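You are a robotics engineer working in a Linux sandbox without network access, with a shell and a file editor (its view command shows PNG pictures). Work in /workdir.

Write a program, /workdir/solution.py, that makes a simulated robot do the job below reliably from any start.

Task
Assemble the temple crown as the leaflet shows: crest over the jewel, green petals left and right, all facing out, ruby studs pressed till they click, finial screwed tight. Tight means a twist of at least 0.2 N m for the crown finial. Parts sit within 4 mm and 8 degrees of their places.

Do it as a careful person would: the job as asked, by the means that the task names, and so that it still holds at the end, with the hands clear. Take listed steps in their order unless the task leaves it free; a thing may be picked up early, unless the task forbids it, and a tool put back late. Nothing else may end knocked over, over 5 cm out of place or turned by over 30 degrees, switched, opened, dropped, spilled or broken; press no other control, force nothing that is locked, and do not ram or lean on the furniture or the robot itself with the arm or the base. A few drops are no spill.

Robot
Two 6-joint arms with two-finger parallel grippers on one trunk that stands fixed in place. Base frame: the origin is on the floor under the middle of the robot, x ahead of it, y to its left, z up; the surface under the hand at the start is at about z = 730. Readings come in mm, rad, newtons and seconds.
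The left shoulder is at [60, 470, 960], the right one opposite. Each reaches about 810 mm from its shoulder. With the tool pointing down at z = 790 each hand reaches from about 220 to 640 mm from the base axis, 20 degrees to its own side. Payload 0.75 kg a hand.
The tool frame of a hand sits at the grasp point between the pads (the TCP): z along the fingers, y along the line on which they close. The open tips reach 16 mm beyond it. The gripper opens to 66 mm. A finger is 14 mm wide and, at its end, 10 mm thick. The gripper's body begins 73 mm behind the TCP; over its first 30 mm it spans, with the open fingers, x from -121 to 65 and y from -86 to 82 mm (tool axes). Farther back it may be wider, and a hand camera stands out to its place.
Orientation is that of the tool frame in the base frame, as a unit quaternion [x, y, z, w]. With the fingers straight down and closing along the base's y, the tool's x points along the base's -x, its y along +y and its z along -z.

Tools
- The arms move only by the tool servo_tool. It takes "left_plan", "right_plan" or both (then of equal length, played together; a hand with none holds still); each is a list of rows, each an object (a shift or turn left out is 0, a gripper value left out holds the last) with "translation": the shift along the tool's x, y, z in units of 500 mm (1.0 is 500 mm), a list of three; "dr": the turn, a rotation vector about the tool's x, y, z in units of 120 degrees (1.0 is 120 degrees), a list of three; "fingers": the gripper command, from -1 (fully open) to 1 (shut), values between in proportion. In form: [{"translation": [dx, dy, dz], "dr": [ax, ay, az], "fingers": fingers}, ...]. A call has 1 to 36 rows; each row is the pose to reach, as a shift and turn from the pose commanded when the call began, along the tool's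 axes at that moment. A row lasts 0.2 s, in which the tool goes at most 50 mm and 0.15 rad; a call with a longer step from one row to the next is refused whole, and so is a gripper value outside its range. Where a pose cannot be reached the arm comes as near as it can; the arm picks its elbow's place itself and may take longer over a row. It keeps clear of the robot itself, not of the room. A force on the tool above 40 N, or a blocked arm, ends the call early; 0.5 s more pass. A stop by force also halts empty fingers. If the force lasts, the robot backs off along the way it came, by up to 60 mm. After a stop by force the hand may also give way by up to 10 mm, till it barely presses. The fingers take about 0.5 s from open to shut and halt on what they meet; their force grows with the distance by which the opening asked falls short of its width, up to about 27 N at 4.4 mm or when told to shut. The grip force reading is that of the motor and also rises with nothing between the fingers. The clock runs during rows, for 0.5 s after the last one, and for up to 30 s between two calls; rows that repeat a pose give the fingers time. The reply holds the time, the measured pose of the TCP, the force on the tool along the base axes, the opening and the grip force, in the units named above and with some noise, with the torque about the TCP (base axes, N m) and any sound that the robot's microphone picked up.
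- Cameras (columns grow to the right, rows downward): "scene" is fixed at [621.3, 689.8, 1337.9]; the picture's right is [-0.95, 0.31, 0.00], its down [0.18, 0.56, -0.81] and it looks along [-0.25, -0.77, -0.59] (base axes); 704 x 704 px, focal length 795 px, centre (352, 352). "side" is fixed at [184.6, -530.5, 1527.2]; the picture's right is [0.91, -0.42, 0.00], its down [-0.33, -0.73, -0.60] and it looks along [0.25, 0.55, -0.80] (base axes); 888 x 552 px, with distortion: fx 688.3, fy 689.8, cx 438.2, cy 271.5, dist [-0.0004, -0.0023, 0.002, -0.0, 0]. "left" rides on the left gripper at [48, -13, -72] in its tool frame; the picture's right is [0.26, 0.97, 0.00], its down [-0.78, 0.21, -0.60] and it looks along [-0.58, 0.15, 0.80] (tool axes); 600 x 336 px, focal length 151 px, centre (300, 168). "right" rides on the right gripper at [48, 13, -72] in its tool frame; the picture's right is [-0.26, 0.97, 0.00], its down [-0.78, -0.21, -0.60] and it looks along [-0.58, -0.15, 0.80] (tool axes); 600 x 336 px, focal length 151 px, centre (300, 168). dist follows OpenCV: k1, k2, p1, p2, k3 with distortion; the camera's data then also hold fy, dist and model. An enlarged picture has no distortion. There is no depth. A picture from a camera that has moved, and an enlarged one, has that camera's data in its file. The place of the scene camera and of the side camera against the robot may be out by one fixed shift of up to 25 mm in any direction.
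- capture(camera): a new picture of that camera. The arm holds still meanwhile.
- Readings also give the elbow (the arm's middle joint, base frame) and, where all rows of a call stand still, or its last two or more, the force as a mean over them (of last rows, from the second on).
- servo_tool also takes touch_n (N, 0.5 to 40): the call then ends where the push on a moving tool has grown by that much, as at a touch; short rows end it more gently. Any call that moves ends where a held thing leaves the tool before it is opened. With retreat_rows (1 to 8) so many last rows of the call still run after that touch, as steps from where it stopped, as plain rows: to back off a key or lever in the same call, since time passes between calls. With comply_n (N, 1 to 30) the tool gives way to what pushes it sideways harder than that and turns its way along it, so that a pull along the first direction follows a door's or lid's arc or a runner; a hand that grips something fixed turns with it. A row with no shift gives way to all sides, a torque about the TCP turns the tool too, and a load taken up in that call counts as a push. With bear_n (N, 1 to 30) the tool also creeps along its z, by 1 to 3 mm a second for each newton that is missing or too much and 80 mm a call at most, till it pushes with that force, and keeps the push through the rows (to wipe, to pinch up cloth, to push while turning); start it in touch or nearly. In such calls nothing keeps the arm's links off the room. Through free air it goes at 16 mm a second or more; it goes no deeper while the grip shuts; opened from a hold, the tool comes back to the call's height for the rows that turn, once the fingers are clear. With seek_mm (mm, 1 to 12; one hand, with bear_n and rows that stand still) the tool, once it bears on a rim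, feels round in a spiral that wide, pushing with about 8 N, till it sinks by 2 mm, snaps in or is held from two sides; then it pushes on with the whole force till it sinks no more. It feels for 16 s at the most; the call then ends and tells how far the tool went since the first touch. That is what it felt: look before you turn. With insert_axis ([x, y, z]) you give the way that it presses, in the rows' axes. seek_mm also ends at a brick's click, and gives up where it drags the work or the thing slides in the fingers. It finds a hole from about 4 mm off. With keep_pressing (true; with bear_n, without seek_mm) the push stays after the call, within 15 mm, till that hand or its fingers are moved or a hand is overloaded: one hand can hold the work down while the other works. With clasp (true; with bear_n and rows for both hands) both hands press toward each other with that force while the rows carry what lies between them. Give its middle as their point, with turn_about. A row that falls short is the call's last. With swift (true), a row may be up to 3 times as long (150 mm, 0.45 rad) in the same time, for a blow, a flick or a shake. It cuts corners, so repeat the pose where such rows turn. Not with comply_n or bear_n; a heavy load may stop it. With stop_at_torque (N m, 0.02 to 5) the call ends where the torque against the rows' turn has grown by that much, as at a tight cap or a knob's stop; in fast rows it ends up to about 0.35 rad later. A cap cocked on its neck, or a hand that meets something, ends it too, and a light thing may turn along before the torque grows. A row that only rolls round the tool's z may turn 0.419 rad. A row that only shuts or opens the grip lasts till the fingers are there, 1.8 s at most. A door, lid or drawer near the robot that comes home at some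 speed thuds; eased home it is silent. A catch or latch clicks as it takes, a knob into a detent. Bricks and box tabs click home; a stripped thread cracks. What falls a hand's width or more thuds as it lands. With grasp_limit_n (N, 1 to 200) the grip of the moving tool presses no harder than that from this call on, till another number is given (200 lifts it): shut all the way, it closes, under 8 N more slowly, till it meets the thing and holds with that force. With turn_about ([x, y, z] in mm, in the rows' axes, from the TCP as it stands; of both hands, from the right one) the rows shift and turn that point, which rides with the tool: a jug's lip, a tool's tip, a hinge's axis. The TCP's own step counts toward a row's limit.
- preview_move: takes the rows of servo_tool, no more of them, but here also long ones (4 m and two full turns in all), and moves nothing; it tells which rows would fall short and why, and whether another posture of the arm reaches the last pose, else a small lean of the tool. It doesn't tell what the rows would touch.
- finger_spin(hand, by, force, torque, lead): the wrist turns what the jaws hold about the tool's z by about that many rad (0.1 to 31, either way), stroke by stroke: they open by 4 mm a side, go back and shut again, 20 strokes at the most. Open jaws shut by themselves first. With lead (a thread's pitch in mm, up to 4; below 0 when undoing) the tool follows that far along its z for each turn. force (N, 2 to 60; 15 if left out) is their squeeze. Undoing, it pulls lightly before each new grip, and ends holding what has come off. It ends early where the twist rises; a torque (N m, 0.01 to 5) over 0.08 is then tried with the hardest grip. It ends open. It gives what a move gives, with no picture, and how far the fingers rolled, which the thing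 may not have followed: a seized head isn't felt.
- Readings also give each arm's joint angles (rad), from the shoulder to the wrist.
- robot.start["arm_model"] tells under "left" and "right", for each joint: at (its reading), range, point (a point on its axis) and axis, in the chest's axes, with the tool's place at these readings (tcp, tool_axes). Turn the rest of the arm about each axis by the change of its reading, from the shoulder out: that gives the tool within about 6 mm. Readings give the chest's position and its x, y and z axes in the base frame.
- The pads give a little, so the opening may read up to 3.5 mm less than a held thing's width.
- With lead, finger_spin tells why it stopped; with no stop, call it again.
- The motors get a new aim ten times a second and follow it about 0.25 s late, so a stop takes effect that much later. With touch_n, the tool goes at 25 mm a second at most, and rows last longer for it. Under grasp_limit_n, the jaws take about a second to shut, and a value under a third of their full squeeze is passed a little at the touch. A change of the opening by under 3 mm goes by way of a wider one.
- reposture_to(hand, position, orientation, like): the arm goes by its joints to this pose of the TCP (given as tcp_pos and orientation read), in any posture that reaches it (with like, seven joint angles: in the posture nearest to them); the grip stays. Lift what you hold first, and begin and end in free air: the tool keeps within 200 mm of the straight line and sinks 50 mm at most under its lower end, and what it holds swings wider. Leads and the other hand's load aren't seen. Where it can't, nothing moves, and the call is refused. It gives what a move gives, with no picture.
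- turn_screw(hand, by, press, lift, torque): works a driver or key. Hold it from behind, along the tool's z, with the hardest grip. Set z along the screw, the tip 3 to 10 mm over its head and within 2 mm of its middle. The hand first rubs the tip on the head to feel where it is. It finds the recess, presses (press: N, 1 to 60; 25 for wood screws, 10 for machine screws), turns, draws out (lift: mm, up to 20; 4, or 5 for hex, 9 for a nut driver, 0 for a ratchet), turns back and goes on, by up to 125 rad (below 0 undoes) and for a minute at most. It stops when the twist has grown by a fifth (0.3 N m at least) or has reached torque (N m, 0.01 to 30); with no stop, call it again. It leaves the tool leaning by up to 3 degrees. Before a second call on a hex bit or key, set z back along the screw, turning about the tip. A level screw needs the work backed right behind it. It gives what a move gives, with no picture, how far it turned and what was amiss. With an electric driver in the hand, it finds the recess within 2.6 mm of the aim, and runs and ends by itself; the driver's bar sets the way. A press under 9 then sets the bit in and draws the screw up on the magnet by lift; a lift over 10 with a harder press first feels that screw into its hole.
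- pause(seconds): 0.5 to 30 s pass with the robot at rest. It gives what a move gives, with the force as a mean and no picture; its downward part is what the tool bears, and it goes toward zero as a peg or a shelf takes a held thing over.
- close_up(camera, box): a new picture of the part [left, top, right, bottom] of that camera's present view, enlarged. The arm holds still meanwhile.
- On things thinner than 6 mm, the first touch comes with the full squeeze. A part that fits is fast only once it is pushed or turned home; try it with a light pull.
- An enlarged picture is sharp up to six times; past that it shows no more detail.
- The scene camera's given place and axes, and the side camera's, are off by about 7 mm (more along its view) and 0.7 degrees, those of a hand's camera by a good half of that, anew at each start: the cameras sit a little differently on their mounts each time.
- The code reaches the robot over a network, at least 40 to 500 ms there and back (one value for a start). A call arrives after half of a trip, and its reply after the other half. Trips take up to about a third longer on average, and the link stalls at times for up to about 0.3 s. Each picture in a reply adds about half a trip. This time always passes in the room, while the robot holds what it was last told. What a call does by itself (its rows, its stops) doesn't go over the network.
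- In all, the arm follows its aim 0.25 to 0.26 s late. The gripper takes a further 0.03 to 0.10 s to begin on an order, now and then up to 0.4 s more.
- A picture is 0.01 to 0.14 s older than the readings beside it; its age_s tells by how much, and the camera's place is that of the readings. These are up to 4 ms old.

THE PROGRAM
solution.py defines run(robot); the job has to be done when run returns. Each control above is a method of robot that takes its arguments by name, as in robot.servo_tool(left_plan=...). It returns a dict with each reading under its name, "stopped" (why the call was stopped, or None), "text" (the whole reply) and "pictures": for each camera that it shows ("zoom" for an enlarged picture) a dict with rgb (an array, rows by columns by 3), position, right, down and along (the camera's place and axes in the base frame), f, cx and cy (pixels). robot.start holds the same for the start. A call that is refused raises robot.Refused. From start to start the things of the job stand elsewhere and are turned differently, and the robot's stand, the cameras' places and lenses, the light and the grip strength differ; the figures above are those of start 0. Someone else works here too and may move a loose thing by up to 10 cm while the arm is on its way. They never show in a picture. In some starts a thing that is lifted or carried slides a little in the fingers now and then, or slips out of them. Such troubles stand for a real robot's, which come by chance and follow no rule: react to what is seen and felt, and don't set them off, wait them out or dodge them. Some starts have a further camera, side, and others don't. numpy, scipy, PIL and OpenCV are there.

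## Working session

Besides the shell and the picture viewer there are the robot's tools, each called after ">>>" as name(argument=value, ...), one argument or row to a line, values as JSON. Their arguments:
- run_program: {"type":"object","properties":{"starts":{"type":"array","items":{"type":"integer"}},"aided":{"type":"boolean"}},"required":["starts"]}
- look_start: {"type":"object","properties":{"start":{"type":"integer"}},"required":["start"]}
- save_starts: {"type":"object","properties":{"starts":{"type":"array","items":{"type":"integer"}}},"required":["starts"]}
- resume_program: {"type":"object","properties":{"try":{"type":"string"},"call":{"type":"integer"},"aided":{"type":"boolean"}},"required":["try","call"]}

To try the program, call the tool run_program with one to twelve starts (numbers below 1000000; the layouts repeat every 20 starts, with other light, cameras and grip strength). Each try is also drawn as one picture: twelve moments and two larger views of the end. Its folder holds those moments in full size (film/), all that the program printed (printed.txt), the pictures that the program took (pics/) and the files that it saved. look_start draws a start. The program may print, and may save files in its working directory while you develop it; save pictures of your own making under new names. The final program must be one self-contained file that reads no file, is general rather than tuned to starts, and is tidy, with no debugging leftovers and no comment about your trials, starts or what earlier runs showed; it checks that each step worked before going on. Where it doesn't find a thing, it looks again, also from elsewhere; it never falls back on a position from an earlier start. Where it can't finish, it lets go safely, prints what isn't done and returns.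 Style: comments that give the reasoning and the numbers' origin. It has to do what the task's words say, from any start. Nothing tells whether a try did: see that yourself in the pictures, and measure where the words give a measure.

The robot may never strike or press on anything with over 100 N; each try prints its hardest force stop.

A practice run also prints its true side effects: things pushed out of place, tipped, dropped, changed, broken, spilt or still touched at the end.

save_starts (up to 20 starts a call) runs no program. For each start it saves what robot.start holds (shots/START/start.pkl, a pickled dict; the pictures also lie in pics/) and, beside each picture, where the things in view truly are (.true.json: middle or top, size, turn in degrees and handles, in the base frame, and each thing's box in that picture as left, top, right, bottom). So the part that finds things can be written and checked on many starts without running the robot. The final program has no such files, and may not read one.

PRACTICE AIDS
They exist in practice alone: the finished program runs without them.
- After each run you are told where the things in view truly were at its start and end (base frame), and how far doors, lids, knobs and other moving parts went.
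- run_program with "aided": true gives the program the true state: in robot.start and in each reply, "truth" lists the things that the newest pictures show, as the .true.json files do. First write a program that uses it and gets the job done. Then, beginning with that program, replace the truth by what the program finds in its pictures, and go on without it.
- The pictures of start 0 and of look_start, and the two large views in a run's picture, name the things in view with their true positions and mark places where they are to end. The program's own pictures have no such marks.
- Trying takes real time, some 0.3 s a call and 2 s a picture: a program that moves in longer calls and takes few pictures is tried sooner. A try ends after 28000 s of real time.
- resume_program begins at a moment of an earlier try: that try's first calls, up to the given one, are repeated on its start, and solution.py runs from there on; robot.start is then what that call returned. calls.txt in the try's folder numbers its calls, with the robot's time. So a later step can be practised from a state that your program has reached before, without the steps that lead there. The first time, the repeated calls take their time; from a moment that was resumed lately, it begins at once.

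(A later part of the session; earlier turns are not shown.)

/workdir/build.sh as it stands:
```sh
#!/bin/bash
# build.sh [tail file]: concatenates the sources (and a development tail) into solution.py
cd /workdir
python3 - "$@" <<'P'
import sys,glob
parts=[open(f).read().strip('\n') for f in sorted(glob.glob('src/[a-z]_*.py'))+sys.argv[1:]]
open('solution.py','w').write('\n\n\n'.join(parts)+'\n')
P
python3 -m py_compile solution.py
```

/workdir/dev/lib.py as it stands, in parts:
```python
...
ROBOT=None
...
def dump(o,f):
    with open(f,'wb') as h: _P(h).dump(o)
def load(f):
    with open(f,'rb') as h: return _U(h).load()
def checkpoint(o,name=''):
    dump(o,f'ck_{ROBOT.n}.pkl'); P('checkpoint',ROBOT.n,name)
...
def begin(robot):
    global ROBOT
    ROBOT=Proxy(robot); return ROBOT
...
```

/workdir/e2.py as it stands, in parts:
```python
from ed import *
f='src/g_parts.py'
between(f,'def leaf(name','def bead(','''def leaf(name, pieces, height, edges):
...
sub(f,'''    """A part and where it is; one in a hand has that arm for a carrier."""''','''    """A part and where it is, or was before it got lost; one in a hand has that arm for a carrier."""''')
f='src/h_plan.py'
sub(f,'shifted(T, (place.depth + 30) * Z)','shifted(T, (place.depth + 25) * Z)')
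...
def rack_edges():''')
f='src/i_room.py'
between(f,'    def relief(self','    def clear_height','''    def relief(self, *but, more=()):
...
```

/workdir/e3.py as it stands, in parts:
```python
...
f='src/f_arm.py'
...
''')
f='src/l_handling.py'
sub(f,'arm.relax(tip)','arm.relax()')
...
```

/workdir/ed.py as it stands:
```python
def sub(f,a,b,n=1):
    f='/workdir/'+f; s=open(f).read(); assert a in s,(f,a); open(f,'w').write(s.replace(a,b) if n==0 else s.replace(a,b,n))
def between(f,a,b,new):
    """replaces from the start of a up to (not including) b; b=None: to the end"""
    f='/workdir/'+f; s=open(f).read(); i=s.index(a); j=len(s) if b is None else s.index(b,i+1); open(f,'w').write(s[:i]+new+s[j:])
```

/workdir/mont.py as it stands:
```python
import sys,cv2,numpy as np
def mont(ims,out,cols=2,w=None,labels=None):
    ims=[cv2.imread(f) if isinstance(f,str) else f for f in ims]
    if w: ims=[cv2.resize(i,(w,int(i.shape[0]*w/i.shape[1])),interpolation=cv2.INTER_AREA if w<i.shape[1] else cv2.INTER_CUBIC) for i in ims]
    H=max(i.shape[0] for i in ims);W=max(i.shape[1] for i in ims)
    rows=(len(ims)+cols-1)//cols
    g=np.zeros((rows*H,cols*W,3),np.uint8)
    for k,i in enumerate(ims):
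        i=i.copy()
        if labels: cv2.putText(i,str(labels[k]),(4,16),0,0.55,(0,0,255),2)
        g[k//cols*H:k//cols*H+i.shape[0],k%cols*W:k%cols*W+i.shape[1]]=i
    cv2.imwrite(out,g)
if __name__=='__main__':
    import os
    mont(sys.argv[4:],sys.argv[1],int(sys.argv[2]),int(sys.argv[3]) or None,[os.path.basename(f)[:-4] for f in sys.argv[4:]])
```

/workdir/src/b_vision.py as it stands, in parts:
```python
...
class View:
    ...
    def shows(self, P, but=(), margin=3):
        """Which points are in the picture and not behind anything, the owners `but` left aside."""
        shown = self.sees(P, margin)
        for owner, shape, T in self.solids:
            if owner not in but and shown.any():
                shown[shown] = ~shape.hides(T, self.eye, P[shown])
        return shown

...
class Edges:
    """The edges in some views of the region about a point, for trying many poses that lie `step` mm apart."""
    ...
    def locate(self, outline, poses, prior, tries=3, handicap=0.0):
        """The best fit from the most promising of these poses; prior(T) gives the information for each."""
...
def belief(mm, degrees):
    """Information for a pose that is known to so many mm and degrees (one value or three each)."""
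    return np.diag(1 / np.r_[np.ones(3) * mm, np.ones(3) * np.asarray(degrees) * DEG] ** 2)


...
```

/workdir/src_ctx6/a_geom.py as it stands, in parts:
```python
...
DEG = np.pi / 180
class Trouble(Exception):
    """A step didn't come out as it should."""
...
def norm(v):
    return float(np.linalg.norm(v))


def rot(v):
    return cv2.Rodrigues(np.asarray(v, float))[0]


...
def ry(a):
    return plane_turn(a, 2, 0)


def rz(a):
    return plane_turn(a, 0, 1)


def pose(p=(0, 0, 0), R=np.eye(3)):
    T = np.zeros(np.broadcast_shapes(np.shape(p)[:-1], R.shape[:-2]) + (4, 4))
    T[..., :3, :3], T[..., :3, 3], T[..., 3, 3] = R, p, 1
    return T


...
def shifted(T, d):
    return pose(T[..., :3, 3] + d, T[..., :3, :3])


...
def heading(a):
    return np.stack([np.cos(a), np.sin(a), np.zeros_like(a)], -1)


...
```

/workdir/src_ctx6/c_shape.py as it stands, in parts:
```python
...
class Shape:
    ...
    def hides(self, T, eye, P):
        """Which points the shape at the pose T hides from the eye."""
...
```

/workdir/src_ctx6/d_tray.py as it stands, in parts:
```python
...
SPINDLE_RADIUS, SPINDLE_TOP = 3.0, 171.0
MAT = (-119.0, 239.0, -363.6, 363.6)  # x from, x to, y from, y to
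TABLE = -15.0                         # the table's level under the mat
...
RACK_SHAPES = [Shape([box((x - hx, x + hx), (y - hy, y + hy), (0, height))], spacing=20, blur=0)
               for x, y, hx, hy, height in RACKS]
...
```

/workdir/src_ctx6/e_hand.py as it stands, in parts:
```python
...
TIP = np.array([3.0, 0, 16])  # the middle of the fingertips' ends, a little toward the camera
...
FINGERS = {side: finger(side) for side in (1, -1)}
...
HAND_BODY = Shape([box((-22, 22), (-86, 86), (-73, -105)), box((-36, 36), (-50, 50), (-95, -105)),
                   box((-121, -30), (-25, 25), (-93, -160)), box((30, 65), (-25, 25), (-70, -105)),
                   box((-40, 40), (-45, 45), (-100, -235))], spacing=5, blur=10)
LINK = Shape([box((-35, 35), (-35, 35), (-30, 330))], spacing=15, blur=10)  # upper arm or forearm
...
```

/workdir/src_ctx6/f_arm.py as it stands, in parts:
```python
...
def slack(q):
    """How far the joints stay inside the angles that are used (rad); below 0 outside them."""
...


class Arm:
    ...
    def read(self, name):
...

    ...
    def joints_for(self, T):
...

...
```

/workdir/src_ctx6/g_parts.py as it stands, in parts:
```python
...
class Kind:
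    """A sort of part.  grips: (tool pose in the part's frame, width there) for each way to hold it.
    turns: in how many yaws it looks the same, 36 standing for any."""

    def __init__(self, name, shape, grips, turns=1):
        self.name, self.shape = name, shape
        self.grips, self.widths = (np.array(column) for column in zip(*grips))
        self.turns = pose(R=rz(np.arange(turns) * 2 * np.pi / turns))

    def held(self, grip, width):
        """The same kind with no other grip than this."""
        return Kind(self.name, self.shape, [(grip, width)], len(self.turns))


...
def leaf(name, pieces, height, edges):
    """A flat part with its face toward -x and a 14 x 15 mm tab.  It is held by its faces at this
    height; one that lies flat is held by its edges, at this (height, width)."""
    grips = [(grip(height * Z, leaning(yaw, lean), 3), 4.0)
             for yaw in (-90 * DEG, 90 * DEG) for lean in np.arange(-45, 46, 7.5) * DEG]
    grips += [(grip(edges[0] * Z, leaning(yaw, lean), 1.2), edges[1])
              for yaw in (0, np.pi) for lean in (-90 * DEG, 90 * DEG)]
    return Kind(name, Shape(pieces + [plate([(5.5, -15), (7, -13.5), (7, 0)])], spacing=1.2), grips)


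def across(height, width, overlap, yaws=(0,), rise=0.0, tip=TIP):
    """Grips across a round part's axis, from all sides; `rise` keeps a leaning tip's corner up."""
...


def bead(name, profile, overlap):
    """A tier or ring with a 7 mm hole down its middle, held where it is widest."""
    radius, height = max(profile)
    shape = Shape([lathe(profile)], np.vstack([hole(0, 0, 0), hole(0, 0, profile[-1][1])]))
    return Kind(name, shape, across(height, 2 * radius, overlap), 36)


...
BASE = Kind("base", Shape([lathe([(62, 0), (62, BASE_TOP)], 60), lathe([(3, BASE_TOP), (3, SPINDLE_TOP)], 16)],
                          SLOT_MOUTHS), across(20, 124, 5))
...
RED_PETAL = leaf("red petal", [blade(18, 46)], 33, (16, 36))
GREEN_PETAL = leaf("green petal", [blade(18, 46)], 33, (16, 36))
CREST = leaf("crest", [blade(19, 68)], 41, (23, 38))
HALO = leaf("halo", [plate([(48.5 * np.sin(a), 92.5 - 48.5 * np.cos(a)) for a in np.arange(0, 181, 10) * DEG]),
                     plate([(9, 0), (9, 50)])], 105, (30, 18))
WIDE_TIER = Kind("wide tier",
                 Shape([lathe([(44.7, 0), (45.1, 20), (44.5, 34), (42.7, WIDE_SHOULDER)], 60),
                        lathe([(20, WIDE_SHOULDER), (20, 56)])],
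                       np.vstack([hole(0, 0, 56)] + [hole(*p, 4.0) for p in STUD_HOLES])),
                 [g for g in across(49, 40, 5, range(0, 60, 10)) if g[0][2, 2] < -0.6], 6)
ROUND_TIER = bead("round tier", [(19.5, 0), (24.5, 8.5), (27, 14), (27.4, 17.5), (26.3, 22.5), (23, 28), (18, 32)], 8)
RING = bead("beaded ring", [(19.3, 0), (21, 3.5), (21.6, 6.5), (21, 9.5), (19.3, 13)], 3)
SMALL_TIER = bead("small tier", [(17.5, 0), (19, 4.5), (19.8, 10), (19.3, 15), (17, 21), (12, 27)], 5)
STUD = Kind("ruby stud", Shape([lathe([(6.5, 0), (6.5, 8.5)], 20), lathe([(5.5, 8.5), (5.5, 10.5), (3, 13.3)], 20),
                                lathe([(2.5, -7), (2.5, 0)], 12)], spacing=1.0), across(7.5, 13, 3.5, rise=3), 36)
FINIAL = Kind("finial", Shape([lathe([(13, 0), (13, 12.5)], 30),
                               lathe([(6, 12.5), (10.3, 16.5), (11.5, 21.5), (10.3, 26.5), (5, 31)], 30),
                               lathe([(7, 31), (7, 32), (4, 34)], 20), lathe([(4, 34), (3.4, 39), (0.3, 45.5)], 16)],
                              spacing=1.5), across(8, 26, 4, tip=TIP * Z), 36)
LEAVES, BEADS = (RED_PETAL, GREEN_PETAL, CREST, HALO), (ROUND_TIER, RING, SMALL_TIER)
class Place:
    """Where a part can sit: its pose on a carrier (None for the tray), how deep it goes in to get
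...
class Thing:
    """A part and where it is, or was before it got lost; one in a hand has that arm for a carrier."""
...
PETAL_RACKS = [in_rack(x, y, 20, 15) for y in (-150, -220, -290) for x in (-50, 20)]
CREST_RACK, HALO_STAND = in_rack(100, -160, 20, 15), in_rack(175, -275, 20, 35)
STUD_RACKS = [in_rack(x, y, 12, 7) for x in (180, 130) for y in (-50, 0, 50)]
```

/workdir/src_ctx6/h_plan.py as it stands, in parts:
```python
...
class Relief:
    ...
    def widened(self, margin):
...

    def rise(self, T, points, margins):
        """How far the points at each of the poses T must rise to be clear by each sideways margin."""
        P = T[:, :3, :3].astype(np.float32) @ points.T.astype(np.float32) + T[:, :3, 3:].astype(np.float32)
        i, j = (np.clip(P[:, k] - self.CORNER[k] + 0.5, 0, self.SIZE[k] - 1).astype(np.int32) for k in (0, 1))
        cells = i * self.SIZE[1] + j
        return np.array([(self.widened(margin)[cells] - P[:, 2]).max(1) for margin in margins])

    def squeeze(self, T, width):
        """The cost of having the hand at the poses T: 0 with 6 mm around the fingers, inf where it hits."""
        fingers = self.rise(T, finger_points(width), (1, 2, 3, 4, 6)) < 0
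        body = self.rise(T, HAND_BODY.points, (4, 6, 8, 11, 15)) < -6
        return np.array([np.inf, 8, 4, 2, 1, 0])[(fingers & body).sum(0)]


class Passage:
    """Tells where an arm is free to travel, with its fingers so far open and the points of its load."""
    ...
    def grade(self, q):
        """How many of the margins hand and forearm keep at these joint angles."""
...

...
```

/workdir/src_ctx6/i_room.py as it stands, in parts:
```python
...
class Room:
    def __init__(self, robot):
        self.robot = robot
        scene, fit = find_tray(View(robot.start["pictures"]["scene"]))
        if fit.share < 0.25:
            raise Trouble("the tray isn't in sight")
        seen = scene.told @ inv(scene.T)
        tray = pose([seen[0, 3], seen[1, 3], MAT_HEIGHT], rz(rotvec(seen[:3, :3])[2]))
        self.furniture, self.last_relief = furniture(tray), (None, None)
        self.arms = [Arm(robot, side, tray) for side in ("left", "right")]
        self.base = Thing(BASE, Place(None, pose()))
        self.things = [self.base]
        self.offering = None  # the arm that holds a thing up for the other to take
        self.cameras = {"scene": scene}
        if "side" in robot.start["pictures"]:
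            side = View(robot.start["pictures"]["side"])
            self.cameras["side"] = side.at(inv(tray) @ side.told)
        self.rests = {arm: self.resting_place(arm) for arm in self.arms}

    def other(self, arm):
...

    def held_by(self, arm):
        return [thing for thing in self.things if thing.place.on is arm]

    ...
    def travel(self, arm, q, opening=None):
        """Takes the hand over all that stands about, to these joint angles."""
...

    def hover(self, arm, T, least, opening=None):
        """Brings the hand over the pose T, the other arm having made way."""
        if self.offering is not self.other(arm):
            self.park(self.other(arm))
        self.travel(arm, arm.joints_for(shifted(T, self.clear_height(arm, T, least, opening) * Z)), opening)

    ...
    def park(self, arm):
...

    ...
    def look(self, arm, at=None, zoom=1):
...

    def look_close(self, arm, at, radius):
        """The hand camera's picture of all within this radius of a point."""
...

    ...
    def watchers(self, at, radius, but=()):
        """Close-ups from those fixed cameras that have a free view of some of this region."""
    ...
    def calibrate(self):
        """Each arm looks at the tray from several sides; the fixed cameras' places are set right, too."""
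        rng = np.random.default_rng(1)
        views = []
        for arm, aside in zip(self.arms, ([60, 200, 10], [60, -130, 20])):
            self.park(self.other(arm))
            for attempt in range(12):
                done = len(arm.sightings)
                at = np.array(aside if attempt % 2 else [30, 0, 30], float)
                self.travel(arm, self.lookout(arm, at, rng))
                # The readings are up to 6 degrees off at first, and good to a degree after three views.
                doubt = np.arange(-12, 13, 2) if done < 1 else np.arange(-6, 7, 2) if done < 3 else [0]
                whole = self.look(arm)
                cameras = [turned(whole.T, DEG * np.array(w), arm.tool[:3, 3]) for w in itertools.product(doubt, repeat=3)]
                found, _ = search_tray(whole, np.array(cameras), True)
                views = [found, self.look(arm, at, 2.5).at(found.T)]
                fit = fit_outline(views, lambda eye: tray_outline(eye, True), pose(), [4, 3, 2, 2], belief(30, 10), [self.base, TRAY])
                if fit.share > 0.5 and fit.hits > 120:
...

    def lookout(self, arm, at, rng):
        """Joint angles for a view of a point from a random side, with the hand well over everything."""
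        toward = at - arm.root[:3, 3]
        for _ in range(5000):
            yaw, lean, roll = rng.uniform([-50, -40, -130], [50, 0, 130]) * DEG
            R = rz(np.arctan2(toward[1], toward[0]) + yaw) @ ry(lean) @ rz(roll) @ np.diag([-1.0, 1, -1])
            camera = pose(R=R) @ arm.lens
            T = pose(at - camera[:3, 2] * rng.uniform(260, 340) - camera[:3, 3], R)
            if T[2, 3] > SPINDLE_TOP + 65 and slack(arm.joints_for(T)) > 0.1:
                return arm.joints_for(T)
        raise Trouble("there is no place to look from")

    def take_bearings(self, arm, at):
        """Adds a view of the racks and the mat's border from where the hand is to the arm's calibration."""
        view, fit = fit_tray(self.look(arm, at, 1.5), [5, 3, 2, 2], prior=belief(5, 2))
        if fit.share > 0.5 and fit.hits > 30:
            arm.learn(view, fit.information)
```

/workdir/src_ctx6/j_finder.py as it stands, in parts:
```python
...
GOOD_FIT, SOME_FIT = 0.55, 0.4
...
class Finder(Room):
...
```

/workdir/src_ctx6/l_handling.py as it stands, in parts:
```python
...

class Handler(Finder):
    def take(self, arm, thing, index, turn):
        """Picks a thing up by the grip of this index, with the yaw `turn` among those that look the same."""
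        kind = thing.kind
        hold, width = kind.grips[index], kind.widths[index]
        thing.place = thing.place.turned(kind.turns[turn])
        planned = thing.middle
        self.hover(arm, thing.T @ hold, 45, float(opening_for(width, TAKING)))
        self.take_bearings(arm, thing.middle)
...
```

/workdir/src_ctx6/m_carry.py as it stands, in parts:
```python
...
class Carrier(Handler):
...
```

```bash
cd /workdir; python3 - <<'E'
from ed import *
sub('src/g_parts.py','''    turns: in how many yaws it looks the same, 36 standing for any."""

    def __init__(self, name, shape, grips, turns=1):
        self.name, self.shape = name, shape
        self.grips, self.widths = (np.array(column) for column in zip(*grips))
        self.turns = pose(R=rz(np.arange(turns) * 2 * np.pi / turns))
''','''    turns: in how many yaws it looks the same, 36 standing for any.  tilts: the angles about its y
    at which it rests on level ground."""

    def __init__(self, name, shape, grips, turns=1, tilts=(0,)):
        self.name, self.shape = name, shape
        self.grips, self.widths = (np.array(column) for column in zip(*grips))
        self.turns = pose(R=rz(np.arange(turns) * 2 * np.pi / turns))
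        self.stances = [rz(yaw * DEG) @ ry(tilt * DEG) for tilt in tilts
                        for yaw in range(0, 360 if tilt % 180 else 360 // turns, 15)]
''')
sub('src/g_parts.py',"spacing=1.2), grips)","spacing=1.2), grips, 1, (90, -90))")
sub('src/g_parts.py','def bead(name, profile, overlap):','def bead(name, profile, overlap, tilts=(0, 180)):')
sub('src/g_parts.py','overlap), 36)','overlap), 36, tilts)')
sub('src/g_parts.py','(19.3, 13)], 3)','(19.3, 13)], 3, [0])  # the same both ways up')
sub('src/g_parts.py','spacing=1.0), across(7.5, 13, 3.5, rise=3), 36)','spacing=1.0),\n            across(7.5, 13, 3.5, rise=3), 36, [90])')
sub('src/g_parts.py','tip=TIP * Z), 36)','tip=TIP * Z), 36, (0, 100))')
between('src/i_room.py','    def lookout(','    def take_bearings','''    def look_from_above(self, arm, at, distance, slant=(0, 60), lowest=0.0):
        """Takes the hand camera to a random place with a free view of a point: so far from it, and
        between these angles from the upright."""
        self.park(self.other(arm))
        passage, solids = self.passage(arm, 66), [solid for solid in self.solids() if solid[0] is not arm]
        toward = np.arctan2(*(at - arm.root[:3, 3])[1::-1])
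        for _ in range(5000):
            yaw, lean, roll = self.rng.uniform([-60, -45, -150], [60, 15, 150]) * DEG
            R = rz(toward + yaw) @ ry(lean) @ rz(roll) @ np.diag([-1.0, 1, -1])
            camera = pose(R=R) @ arm.lens
            eye = at - camera[:3, 2] * distance * self.rng.uniform(0.85, 1.15)
            T = pose(eye - camera[:3, 3], R)
            q = arm.joints_for(T)
            if (slant[0] < np.arccos(-camera[2, 2]) / DEG < slant[1] and T[2, 3] > lowest and slack(q) > 0.1
                    and passage.grade(q[None])[0] == len(Passage.ASIDE)
                    and not any(shape.hides(S, eye, between(pose(at), pose(eye), 0.15)[None, :3, 3]) for _, shape, S in solids)):
                return self.travel(arm, q, 66)
        raise Trouble("there is no place to look from")

''')
sub('src/i_room.py','''        rng = np.random.default_rng(1)
        views = []
''','')
sub('src/i_room.py','''            self.park(self.other(arm))
            for attempt''','''            for attempt''')
sub('src/i_room.py','self.travel(arm, self.lookout(arm, at, rng))','self.look_from_above(arm, at, 300, lowest=SPINDLE_TOP + 65)')
sub('src/i_room.py','''        self.robot = robot
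''','''        self.robot, self.rng = robot, np.random.default_rng(0)
''')
sub('src/i_room.py','''    def held_by(''','''    def nearer_arm(self, at):
        return min(self.arms, key=lambda arm: norm(arm.root[:3, 3] - at))

    def held_by(''')
sub('src/l_handling.py','class Handler(Finder)','class Handler(Surveyor)')
E
cat > src/k_survey.py <<'E'
# ---------------------------------------------------------------------------------------------
# Finding things whose places aren't known
# ---------------------------------------------------------------------------------------------

def grid(x, y, step):
    """Points on the level 0, in rows along y."""
    return np.stack(np.meshgrid(np.arange(*x, step), np.arange(*y, step), [0.0], indexing="ij"), -1)[:, :, 0]


GROUND_STEP = 2.5
GROUND = grid((MAT[0] - 4, MAT[1] + 24), (-500, 560), GROUND_STEP)  # from the table's edge to the leaflet
ON_TRAY = (GROUND[..., 0] < MAT[1] + 6) & (np.abs(GROUND[..., 1]) < MAT[3] + 6)
GROUND[..., 2] = np.where(ON_TRAY, 0, TABLE)
# A part may lean on the tray's edge, or on a rack.
TILTS = np.array([np.eye(3)] + [rot(heading(yaw * DEG) * tilt * DEG) for yaw in range(0, 360, 45) for tilt in range(8, 41, 8)])


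def strangeness(view):
    """For each point of the ground, how deep (mm) it lies in a patch that is neither mat nor wood."""
    shown, tints = view.shows(GROUND.reshape(-1, 3)).reshape(ON_TRAY.shape), view.tints(GROUND)
    if not (shown & ON_TRAY).any():
        return np.zeros(ON_TRAY.shape)
    # Wood has the mat's share of red, and less blue by 1.15; gold has less again by 0.6, silver less red.
    red, blue = np.moveaxis(tints - np.median(tints[shown & ON_TRAY], axis=0), -1, 0)
    strange = shown & (np.hypot(red, blue - np.clip(blue, -1.25, 0.1)) > 0.22)
    return GROUND_STEP * cv2.distanceTransform(strange.astype(np.uint8), cv2.DIST_L2, 3)


def resting_poses(kind, relief, spots):
    """How a part can rest with its middle over these spots: tilted so that the middle comes lowest."""
    points = kind.shape.points - kind.shape.points.mean(0)
    corners = points[ConvexHull(points).vertices]
    corners, poses = corners[::len(corners) // 120 + 1], []
    for R in kind.stances:
        T = pose(spots, R)
        rise = relief.rise(T, corners, [0])[0]
        uneven = rise - relief.rise(T, np.zeros((1, 3)), [int(kind.shape.radius)], np.minimum)[0] > 1 - (corners @ R[2]).min()
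        if uneven.any() and abs(R[2, 2]) > 0.9:
            tilted = pose(spots[uneven, None], TILTS @ R)
            rises = relief.rise(tilted.reshape(-1, 4, 4), corners, [0])[0].reshape(-1, len(TILTS))
            T[uneven], rise[uneven] = tilted[np.arange(len(rises)), rises.argmin(1)], rises.min(1)
        poses.append(shifted(T, np.outer(rise, Z))[rise < 40 - (corners @ R[2]).min()])
    return np.vstack(poses) @ pose(-kind.shape.points.mean(0))


def at_rest(T):
    """Information for a part that rests at about this pose: on level ground its height and tilt are known."""
    level = abs(T[2, 2]) > np.cos(2 * DEG)
    return belief([4, 4, 0.3], [0.3, 0.3, 8]) if level else belief([4, 4, 2], 6)


class Surveyor(Finder):
    def missing(self):
        return [thing for thing in self.things if thing.lost]

    def identify(self, views, spot):
        """Tells which of the missing things, if any, lies near this spot, and notes its pose."""
        relief, edges, found = self.relief(), Edges(views, spot + 15 * Z, 3.0), []
        for thing in {thing.kind: thing for thing in self.missing()}.values():
            poses = resting_poses(thing.kind, relief, spot * [1, 1, 0] + grid((-45, 46), (-45, 46), 3.0).reshape(-1, 3))
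            upright = poses[:, 2, 2] > 0.5
            for these in (poses[upright], poses[~upright]):
                if len(these):
                    found.append((edges.locate(thing.shape.outline, these, at_rest, 2), thing))
        self.note_found(views, spot, found)
        fit, thing = max(found, key=lambda pair: (pair[0].share - 0.3) * np.sqrt(pair[0].hits))
        if fit.share > GOOD_FIT and fit.hits > 60:
            thing.place, thing.lost = Place(None, fit.T), False
            return thing

    def survey(self):
        """Looks over the table from above, and closely at each strange patch, until nothing is missing."""
        for y in (290, 30, -250) * 3:
            if not self.missing():
                return
            at = np.array([60.0, y, 0])
            arm = self.nearer_arm(at)
            self.look_from_above(arm, at, 330, (0, 25))
            overview = self.look(arm, at, 1.5)
            fresh = np.linalg.norm(GROUND - at, axis=-1) < 260
            for _ in range(8):
                depth = strangeness(overview) * fresh
                self.note_overview(overview, depth)
                if not self.missing() or depth.max() < 4:
                    break
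                spot = GROUND[np.unravel_index(depth.argmax(), depth.shape)]
                thing = self.identify(self.views_around(spot + 15 * Z, 70), spot)
                if thing:
                    overview.solids.append((thing, thing.shape, thing.T))
                fresh &= np.linalg.norm(GROUND - spot, axis=-1) > (10 if thing else 25)
        if self.missing():
            raise Trouble(f"the {self.missing()[0].kind.name} is nowhere to be seen")

    def views_around(self, at, radius, but=()):
        """Close-ups of a region from the hand camera, upright and slanting, and from the fixed cameras."""
        arm, views = self.nearer_arm(at), []
        for slant in ((0, 30), (35, 60)):
            self.look_from_above(arm, at, 220, slant)
            views.append(self.look_close(arm, at, radius))
        return views + self.watchers(at, radius, but)
E
python3 - <<'E'
from ed import *
sub('src/k_survey.py','''        uneven = rise - relief.rise(T, np.zeros((1, 3)), [int(kind.shape.radius)], np.minimum)[0] > 1 - (corners @ R[2]).min()
''','''        foot = -(corners @ R[2]).min()
        uneven = rise - foot > relief.under(T, corners).min(1) + 1
''')
sub('src/k_survey.py','rise < 40 - (corners @ R[2]).min()]','rise < foot + 40]')
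between('src/h_plan.py','    def rise(self','    def squeeze','''    def cells(self, T, points):
        """The map's cells under the points at each of the poses T, and the points' heights."""
        P = T[:, :3, :3].astype(np.float32) @ points.T.astype(np.float32) + T[:, :3, 3:].astype(np.float32)
        i, j = (np.clip(P[:, k] - self.CORNER[k] + 0.5, 0, self.SIZE[k] - 1).astype(np.int32) for k in (0, 1))
        return i * self.SIZE[1] + j, P[:, 2]

    def under(self, T, points):
        return self.height.ravel()[self.cells(T, points)[0]]

    def rise(self, T, points, margins):
        """How far the points at each of the poses T must rise to be clear by each sideways margin."""
        cells, heights = self.cells(T, points)
        return np.array([(self.widened(margin)[cells] - heights).max(1) for margin in margins])

''')
E
cat >> dev/hooks.py <<'E'
def slim(v):
    v=copy.copy(v); v.solids=[(o.kind.name if isinstance(o,Thing) else getattr(o,'side',o),SHAPEID.get(id(sh)),T) for o,sh,T in v.solids]; return v
SHAPES=[FINGERS[1],FINGERS[-1],HAND_BODY,LINK]+RACK_SHAPES+[k.shape for k in (BASE,RED_PETAL,GREEN_PETAL,CREST,HALO,WIDE_TIER,ROUND_TIER,RING,SMALL_TIER,STUD,FINIAL)]
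SHAPEID={id(s):i for i,s in enumerate(SHAPES)}
def note_found(s,views,spot,found):
    dump(([slim(v) for v in views],spot,[(t.kind.name,t.T) for t in s.things if not t.lost],[(t.kind.name,f.T,f.hits,f.share) for f,t in found]),f'id{ROBOT.n:04d}.pkl')
    P('identify',spot,len(views),' '.join(f'{t.kind.name.split()[0]}{"^" if f.T[2,2]>0.5 else "v"}:{f.hits}/{f.share:.2f}' for f,t in sorted(found,key=lambda p:-p[0].share)[:4]))
Finder.note_found=note_found
def note_overview(s,v,depth):
    if not hasattr(v,'noted'): v.noted=1; dump(slim(v),f'ov{ROBOT.n:04d}.pkl')
Finder.note_overview=note_overview
E
cat > dev/x10.py <<'E'
@guarded
def run(robot):
    robot=begin(robot)
    J=Carrier(robot)
    J.things+=[Thing(k,p) for k,p in zip([RED_PETAL,RED_PETAL,GREEN_PETAL,RED_PETAL,RED_PETAL,GREEN_PETAL],PETAL_RACKS)]
    J.things+=[Thing(CREST,CREST_RACK),Thing(HALO,HALO_STAND)]+[Thing(STUD,p) for p in STUD_RACKS]
    J.calibrate(); P('calibrated',list(J.cameras),time.process_time())
    loose=[Thing(k,Place(None,pose())) for k in (WIDE_TIER,ROUND_TIER,RING,SMALL_TIER,FINIAL)]
    for t in loose: t.lost=True
    J.things+=loose; checkpoint(J)
    tr={t['name']:t for t in robot.start['truth']}; o=np.array(tr['gold crest']['centre'])-[100,-160,46] if 'gold crest' in tr else 0
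    try: J.survey()
    except Trouble as e: P('TROUBLE',e)
    for t in loose:
        x=tr.get(t.kind.name); P('RES',t.kind.name,t.lost,t.middle,'tilt',round(np.arccos(t.T[2,2])/DEG),*(['err',t.middle+o-x['centre'],x['tilt']] if x else []))
    P('cpu',time.process_time()); checkpoint(J)
    vs=[]
    for at in ([-15,-220,38],[100,-160,45],[-62,0,18]):
        for k in range(2):
            at=np.array(at,float); A=J.arms[1]; J.look_from_above(A,at,250,(30,60)); vs.append(slim(J.look_close(A,at,100)))
    dump(vs,'jewels.pkl')
E
./build.sh dev/lib.py dev/hooks.py dev/x10.py; cat dev/patch.py; timeout 500 dev/mk.sh 1
```

```text
_cal=Room.calibrate
def cal(s):
    try: _cal(s)
    except Trouble as e: print('trouble',e)
Room.calibrate=cal
Arm.learn=lambda *a: None
Finder.note=lambda *a: None
_m=Finder.measure
def meas(s,things,*a,**k):
    f=_m(s,things,*a,**k); f.T=things[0].T; f.share=0.9; return f
Finder.measure=meas
_g=Arm.grip
def grp(s,o,**k):
    r=_g(s,o,**k)
    if o==0: s.reply[s.side+'_gripper_width']=ROBOT._r.held[s.side]=ROBOT._r.r[s.side+'_gripper_width']=sys._getframe(1).f_locals.get('width',3)
    return r
Arm.grip=grp
-- 1
trouble the left hand's camera doesn't make out the tray
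[59 97] TROUBLE there is no place to look from
```

```bash
cd /workdir; cat /tmp/m_start1/log.txt | cut -c1-200; cat > t21.py <<'E'
exec(open('/workdir/dev/off.py').read())
J=load('runs/016_start1/'+sorted(os.listdir('runs/016_start1'),key=lambda f:(not f.startswith('ck_'),len(f),f))[0])
rng=np.random.default_rng(0)
for at in ([60,290,0],[60,30,0],[60,-250,0],[100,450,0],[200,200,0],[-90,0,0]):
  at=np.array(at,float); arm=J.nearer_arm(at); toward=np.arctan2(*(at-arm.root[:3,3])[1::-1]); out=[]
  for distance,slant in ((330,(0,25)),(300,(0,35)),(220,(0,30)),(220,(35,60))):
    n=0
    for _ in range(3000):
        yaw,lean,roll=rng.uniform([-60,-45,-150],[60,15,150])*DEG
        R=rz(toward+yaw)@ry(lean)@rz(roll)@np.diag([-1.0,1,-1]); camera=pose(R=R)@arm.lens
        eye=at-camera[:3,2]*distance*rng.uniform(0.85,1.15); T=pose(eye-camera[:3,3],R)
        n+=slant[0]<np.arccos(-camera[2,2])/DEG<slant[1] and slack(arm.joints_for(T))>0.1
    out.append(n)
  print(at,arm.side,arm.root[:3,3],out)
E
python3 t21.py
```

```text
[37 62] calibrated ['scene', 'side'] 13.556431578
[37 62] checkpoint 37 
[45 71] identify [-73.  487.5 -15. ] 4 smallv:67/0.11 finialv:72/0.11 small^:47/0.09 beaded^:45/0.08
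[52 86] identify [-63.  462.5 -15. ] 4 finialv:101/0.12 beaded^:57/0.10 roundv:64/0.08 small^:44/0.08
[59 97] identify [-55.5 507.5 -15. ] 4 finialv:60/0.14 beaded^:55/0.10 round^:49/0.09 finial^:85/0.09
[59 97] TROUBLE there is no place to look from
[59 97] RES wide tier True [ 0.  0. 28.] tilt 0 err [  -5. -126.    0.] 0
[59 97] RES round tier True [ 0.  0. 16.] tilt 0 err [ -70. -239.    0.] 0
[59 97] RES beaded ring True [0.  0.  6.5] tilt 0 err [-149.  -280.     0.5] 0
[59 97] RES small tier True [ 0.   0.  13.5] tilt 0 err [ -87.  -419.    15.5] 180
[59 97] RES finial True [ 0.   0.  22.8] tilt 0
[59 97] cpu 34.851704469
[59 97] checkpoint 59 
[ 60. 290.   0.] left [-276.3  438.1  214.9] [np.int64(134), np.int64(649), np.int64(282), np.int64(1046)]
[60. 30.  0.] left [-276.3  438.1  214.9] [np.int64(121), np.int64(561), np.int64(285), np.int64(1202)]
[  60. -250.    0.] right [-271.6 -501.9  214.9] [np.int64(129), np.int64(678), np.int64(334), np.int64(1250)]
[100. 450.   0.] left [-276.3  438.1  214.9] [np.int64(137), np.int64(697), np.int64(301), np.int64(1058)]
[200. 200.   0.] left [-276.3  438.1  214.9] [np.int64(94), np.int64(628), np.int64(314), np.int64(1156)]
[-90.   0.   0.] left [-276.3  438.1  214.9] [np.int64(154), np.int64(676), np.int64(324), np.int64(1249)]
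```

```bash
cd /workdir; python3 - <<'E'
from ed import *
sub('src/i_room.py','''        between these angles from the upright."""''','''        between these angles from the upright.  The hand stays if it has no such place."""''')
sub('src/i_room.py','''        raise Trouble("there is no place to look from")
''','')
sub('src/i_room.py','for _ in range(5000):','for _ in range(2000):')
E
./build.sh dev/lib.py dev/hooks.py dev/x10.py
```

```text
(no output)
```

>>> run_program(
  starts=[1,8,10,14,17,3],
  aided=true,
)

```text
start 1: the program ran to its end; ended at 681 s after 227 calls; force stops 0; side effects: none; picture: runs/019_start1/film.png
truly, at the start (base frame, mm): red petal middle [292.0, -126.0, 780.0], turned -90.0 degrees; green petal middle [292.0, -196.0, 780.0], turned -90.0 degrees; red petal middle [292.0, -266.0, 780.0], turned -90.0 degrees; red petal middle [362.0, -126.0, 780.0], turned -90.0 degrees; red petal middle [362.0, -196.0, 780.0], turned -90.0 degrees; green petal middle [362.0, -266.0, 780.0], turned -90.0 degrees; gold crest middle [442.0, -136.0, 791.0], turned -90.0 degrees; halo middle [517.0, -251.0, 828.0], turned -90.0 degrees; wide tier middle [347.0, 150.0, 773.0], turned 173.0 degrees; round tier middle [412.0, 263.0, 761.0], turned 126.0 degrees; beaded ring middle [491.0, 304.0, 751.0], turned -68.0 degrees; small tier middle [429.0, 443.0, 743.0], turned -76.0 degrees; ruby stud middle [472.0, 74.0, 760.0], turned -90.0 degrees; ruby stud middle [472.0, 24.0, 760.0], turned -90.0 degrees; ruby stud middle [472.0, -26.0, 760.0], turned -90.0 degrees; ruby stud middle [522.0, 74.0, 760.0], turned -90.0 degrees
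truly, at the end (base frame, mm): red petal middle [292.0, -126.0, 780.0], turned -90.0 degrees; green petal middle [292.0, -196.0, 780.0], turned -90.0 degrees; red petal middle [292.0, -266.0, 780.0], turned -90.0 degrees; red petal middle [362.0, -126.0, 780.0], turned -90.0 degrees; red petal middle [362.0, -196.0, 780.0], turned -90.0 degrees; green petal middle [362.0, -266.0, 780.0], turned -90.0 degrees; gold crest middle [442.0, -136.0, 791.0], turned -90.0 degrees; halo middle [517.0, -251.0, 828.0], turned -90.0 degrees; wide tier middle [347.0, 150.0, 773.0], turned 173.0 degrees; round tier middle [412.0, 263.0, 761.0], turned 126.0 degrees; beaded ring middle [491.0, 304.0, 751.0], turned -68.0 degrees; small tier middle [429.0, 443.0, 743.0], turned -76.0 degrees; ruby stud middle [472.0, 74.0, 760.0], turned -90.0 degrees; ruby stud middle [472.0, 24.0, 760.0], turned -90.0 degrees; ruby stud middle [472.0, -26.0, 760.0], turned -90.0 degrees; ruby stud middle [522.0, 74.0, 760.0], turned -90.0 degrees

start 8: the program ran to its end; ended at 597 s after 219 calls; force stops 0; side effects: none; picture: runs/019_start8/film.png
truly, at the start (base frame, mm): red petal middle [342.0, -176.0, 780.0], turned -90.0 degrees; green petal middle [342.0, -246.0, 780.0], turned -90.0 degrees; red petal middle [342.0, -316.0, 780.0], turned -90.0 degrees; red petal middle [412.0, -176.0, 780.0], turned -90.0 degrees; red petal middle [412.0, -246.0, 780.0], turned -90.0 degrees; green petal middle [412.0, -316.0, 780.0], turned -90.0 degrees; gold crest middle [492.0, -186.0, 791.0], turned -90.0 degrees; halo middle [567.0, -301.0, 828.0], turned -90.0 degrees; wide tier middle [339.0, 146.0, 773.0], turned -64.0 degrees; round tier middle [523.0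, 336.0, 761.0], turned -169.0 degrees; beaded ring middle [427.0, 362.0, 744.0], turned -147.0 degrees; small tier middle [395.0, 258.0, 758.0], turned 2.0 degrees; ruby stud middle [522.0, 24.0, 760.0], turned -90.0 degrees; ruby stud middle [522.0, -26.0, 760.0], turned -90.0 degrees; ruby stud middle [522.0, -76.0, 760.0], turned -90.0 degrees; ruby stud middle [572.0, 24.0, 760.0], turned -90.0 degrees
truly, at the end (base frame, mm): red petal middle [342.0, -176.0, 780.0], turned -90.0 degrees; green petal middle [342.0, -246.0, 780.0], turned -90.0 degrees; red petal middle [342.0, -316.0, 780.0], turned -90.0 degrees; red petal middle [412.0, -176.0, 780.0], turned -90.0 degrees; red petal middle [412.0, -246.0, 780.0], turned -90.0 degrees; green petal middle [412.0, -316.0, 780.0], turned -90.0 degrees; gold crest middle [492.0, -186.0, 791.0], turned -90.0 degrees; halo middle [567.0, -301.0, 828.0], turned -90.0 degrees; wide tier middle [339.0, 146.0, 773.0], turned -64.0 degrees; round tier middle [523.0, 336.0, 761.0], turned -169.0 degrees; beaded ring middle [427.0, 362.0, 744.0], turned -147.0 degrees; small tier middle [395.0, 258.0, 758.0], turned 2.0 degrees; ruby stud middle [522.0, 24.0, 760.0], turned -90.0 degrees; ruby stud middle [522.0, -26.0, 760.0], turned -90.0 degrees; ruby stud middle [522.0, -76.0, 760.0], turned -90.0 degrees; ruby stud middle [572.0, 24.0, 760.0], turned -90.0 degrees

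start 10: the program ran to its end; ended at 600 s after 243 calls; force stops 0; side effects: none; picture: runs/019_start10/film.png
truly, at the start (base frame, mm): red petal middle [292.0, -226.0, 780.0], turned -90.0 degrees; green petal middle [292.0, -296.0, 780.0], turned -90.0 degrees; red petal middle [292.0, -366.0, 780.0], turned -90.0 degrees; red petal middle [362.0, -226.0, 780.0], turned -90.0 degrees; red petal middle [362.0, -296.0, 780.0], turned -90.0 degrees; green petal middle [362.0, -366.0, 780.0], turned -90.0 degrees; gold crest middle [442.0, -236.0, 791.0], turned -90.0 degrees; halo middle [517.0, -351.0, 828.0], turned -90.0 degrees; wide tier middle [377.0, 315.0, 769.0], turned -92.0 degrees; round tier middle [280.0, 207.0, 761.0], turned -174.0 degrees; beaded ring middle [552.0, 167.0, 751.0], turned 94.0 degrees; small tier middle [418.0, 160.0, 758.0], turned 71.0 degrees; ruby stud middle [472.0, -26.0, 760.0], turned -90.0 degrees; ruby stud middle [472.0, -76.0, 760.0], turned -90.0 degrees; ruby stud middle [472.0, -126.0, 760.0], turned -90.0 degrees; ruby stud middle [522.0, -26.0, 760.0], turned -90.0 degrees
truly, at the end (base frame, mm): red petal middle [292.0, -226.0, 780.0], turned -90.0 degrees; green petal middle [292.0, -296.0, 780.0], turned -90.0 degrees; red petal middle [292.0, -366.0, 780.0], turned -90.0 degrees; red petal middle [362.0, -226.0, 780.0], turned -90.0 degrees; red petal middle [362.0, -296.0, 780.0], turned -90.0 degrees; green petal middle [362.0, -366.0, 780.0], turned -90.0 degrees; gold crest middle [442.0, -236.0, 791.0], turned -90.0 degrees; halo middle [517.0, -351.0, 828.0], turned -90.0 degrees; wide tier middle [377.0, 315.0, 769.0], turned -92.0 degrees; round tier middle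 [280.0, 207.0, 761.0], turned -174.0 degrees; beaded ring middle [552.0, 167.0, 751.0], turned 94.0 degrees; small tier middle [418.0, 160.0, 758.0], turned 71.0 degrees; ruby stud middle [472.0, -26.0, 760.0], turned -90.0 degrees; ruby stud middle [472.0, -76.0, 760.0], turned -90.0 degrees; ruby stud middle [472.0, -126.0, 760.0], turned -90.0 degrees; ruby stud middle [522.0, -26.0, 760.0], turned -90.0 degrees

start 14: the program ran to its end; ended at 544 s after 204 calls; force stops 0; side effects: none; picture: runs/019_start14/film.png
truly, at the start (base frame, mm): red petal middle [342.0, -126.0, 780.0], turned -90.0 degrees; green petal middle [342.0, -196.0, 780.0], turned -90.0 degrees; red petal middle [342.0, -266.0, 780.0], turned -90.0 degrees; red petal middle [412.0, -126.0, 780.0], turned -90.0 degrees; red petal middle [412.0, -196.0, 780.0], turned -90.0 degrees; green petal middle [412.0, -266.0, 780.0], turned -90.0 degrees; gold crest middle [492.0, -136.0, 791.0], turned -90.0 degrees; halo middle [567.0, -251.0, 828.0], turned -90.0 degrees; wide tier middle [381.0, 284.0, 773.0], turned -105.0 degrees; round tier middle [423.0, 476.0, 746.0], turned -153.0 degrees; beaded ring middle [583.0, 235.0, 751.0], turned 116.0 degrees; small tier middle [299.0, 380.0, 758.0], turned -93.0 degrees; ruby stud middle [522.0, 74.0, 760.0], turned -90.0 degrees; ruby stud middle [522.0, 24.0, 760.0], turned -90.0 degrees; ruby stud middle [522.0, -26.0, 760.0], turned -90.0 degrees; ruby stud middle [572.0, 74.0, 760.0], turned -90.0 degrees
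truly, at the end (base frame, mm): red petal middle [342.0, -126.0, 780.0], turned -90.0 degrees; green petal middle [342.0, -196.0, 780.0], turned -90.0 degrees; red petal middle [342.0, -266.0, 780.0], turned -90.0 degrees; red petal middle [412.0, -126.0, 780.0], turned -90.0 degrees; red petal middle [412.0, -196.0, 780.0], turned -90.0 degrees; green petal middle [412.0, -266.0, 780.0], turned -90.0 degrees; gold crest middle [492.0, -136.0, 791.0], turned -90.0 degrees; halo middle [567.0, -251.0, 828.0], turned -90.0 degrees; wide tier middle [381.0, 284.0, 773.0], turned -105.0 degrees; round tier middle [423.0, 476.0, 746.0], turned -153.0 degrees; beaded ring middle [583.0, 235.0, 751.0], turned 116.0 degrees; small tier middle [299.0, 380.0, 758.0], turned -93.0 degrees; ruby stud middle [522.0, 74.0, 760.0], turned -90.0 degrees; ruby stud middle [522.0, 24.0, 760.0], turned -90.0 degrees; ruby stud middle [522.0, -26.0, 760.0], turned -90.0 degrees; ruby stud middle [572.0, 74.0, 760.0], turned -90.0 degrees

start 17: the program ran to its end; ended at 689 s after 255 calls; force stops 0; side effects: none; picture: runs/019_start17/film.png
truly, at the start (base frame, mm): red petal middle [342.0, -176.0, 780.0], turned -90.0 degrees; green petal middle [342.0, -246.0, 780.0], turned -90.0 degrees; red petal middle [342.0, -316.0, 780.0], turned -90.0 degrees; red petal middle [412.0, -176.0, 780.0], turned -90.0 degrees; red petal middle [412.0, -246.0, 780.0], turned -90.0 degrees; green petal middle [412.0, -316.0, 780.0], turned -90.0 degrees; gold crest middle [492.0, -186.0, 791.0], turned -90.0 degrees; halo middle [567.0, -301.0, 828.0], turned -90.0 degrees; wide tier middle [334.0, 118.0, 773.0], turned -177.0 degrees; round tier middle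 [528.0, 177.0, 761.0], turned 119.0 degrees; beaded ring middle [413.0, 240.0, 751.0], turned -175.0 degrees; small tier middle [456.0, 359.0, 751.0], turned -108.0 degrees; ruby stud middle [522.0, 24.0, 760.0], turned -90.0 degrees; ruby stud middle [522.0, -26.0, 760.0], turned -90.0 degrees; ruby stud middle [522.0, -76.0, 760.0], turned -90.0 degrees; ruby stud middle [572.0, 24.0, 760.0], turned -90.0 degrees
truly, at the end (base frame, mm): red petal middle [342.0, -176.0, 780.0], turned -90.0 degrees; green petal middle [342.0, -246.0, 780.0], turned -90.0 degrees; red petal middle [342.0, -316.0, 780.0], turned -90.0 degrees; red petal middle [412.0, -176.0, 780.0], turned -90.0 degrees; red petal middle [412.0, -246.0, 780.0], turned -90.0 degrees; green petal middle [412.0, -316.0, 780.0], turned -90.0 degrees; gold crest middle [492.0, -186.0, 791.0], turned -90.0 degrees; halo middle [567.0, -301.0, 828.0], turned -90.0 degrees; wide tier middle [334.0, 118.0, 773.0], turned -177.0 degrees; round tier middle [528.0, 177.0, 761.0], turned 119.0 degrees; beaded ring middle [413.0, 240.0, 751.0], turned -175.0 degrees; small tier middle [456.0, 359.0, 751.0], turned -108.0 degrees; ruby stud middle [522.0, 24.0, 760.0], turned -90.0 degrees; ruby stud middle [522.0, -26.0, 760.0], turned -90.0 degrees; ruby stud middle [522.0, -76.0, 760.0], turned -90.0 degrees; ruby stud middle [572.0, 24.0, 760.0], turned -90.0 degrees

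start 3: the program ran to its end; ended at 691 s after 282 calls; force stops 0; side effects: none; picture: runs/019_start3/film.png
truly, at the start (base frame, mm): red petal middle [292.0, -126.0, 780.0], turned -90.0 degrees; green petal middle [292.0, -196.0, 780.0], turned -90.0 degrees; red petal middle [292.0, -266.0, 780.0], turned -90.0 degrees; red petal middle [362.0, -126.0, 780.0], turned -90.0 degrees; red petal middle [362.0, -196.0, 780.0], turned -90.0 degrees; green petal middle [362.0, -266.0, 780.0], turned -90.0 degrees; gold crest middle [442.0, -136.0, 791.0], turned -90.0 degrees; halo middle [517.0, -251.0, 828.0], turned -90.0 degrees; wide tier middle [314.0, 192.0, 773.0], turned -61.0 degrees; round tier middle [467.0, 379.0, 761.0], turned -24.0 degrees; beaded ring middle [549.0, 115.0, 751.0], turned -91.0 degrees; small tier middle [562.0, -84.0, 758.0], turned -60.0 degrees; ruby stud middle [472.0, 74.0, 760.0], turned -90.0 degrees; ruby stud middle [472.0, 24.0, 760.0], turned -90.0 degrees; ruby stud middle [472.0, -26.0, 760.0], turned -90.0 degrees; ruby stud middle [522.0, 74.0, 760.0], turned -90.0 degrees
truly, at the end (base frame, mm): red petal middle [292.0, -126.0, 780.0], turned -90.0 degrees; green petal middle [292.0, -196.0, 780.0], turned -90.0 degrees; red petal middle [292.0, -266.0, 780.0], turned -90.0 degrees; red petal middle [362.0, -126.0, 780.0], turned -90.0 degrees; red petal middle [362.0, -196.0, 780.0], turned -90.0 degrees; green petal middle [362.0, -266.0, 780.0], turned -90.0 degrees; gold crest middle [442.0, -136.0, 791.0], turned -90.0 degrees; halo middle [517.0, -251.0, 828.0], turned -90.0 degrees; wide tier middle [314.0, 192.0, 773.0], turned -61.0 degrees; round tier middle [467.0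, 379.0, 761.0], turned -24.0 degrees; beaded ring middle [549.0, 115.0, 751.0], turned -91.0 degrees; small tier middle [562.0, -84.0, 758.0], turned -60.0 degrees; ruby stud middle [472.0, 74.0, 760.0], turned -90.0 degrees; ruby stud middle [472.0, 24.0, 760.0], turned -90.0 degrees; ruby stud middle [472.0, -26.0, 760.0], turned -90.0 degrees; ruby stud middle [522.0, 74.0, 760.0], turned -90.0 degrees
```

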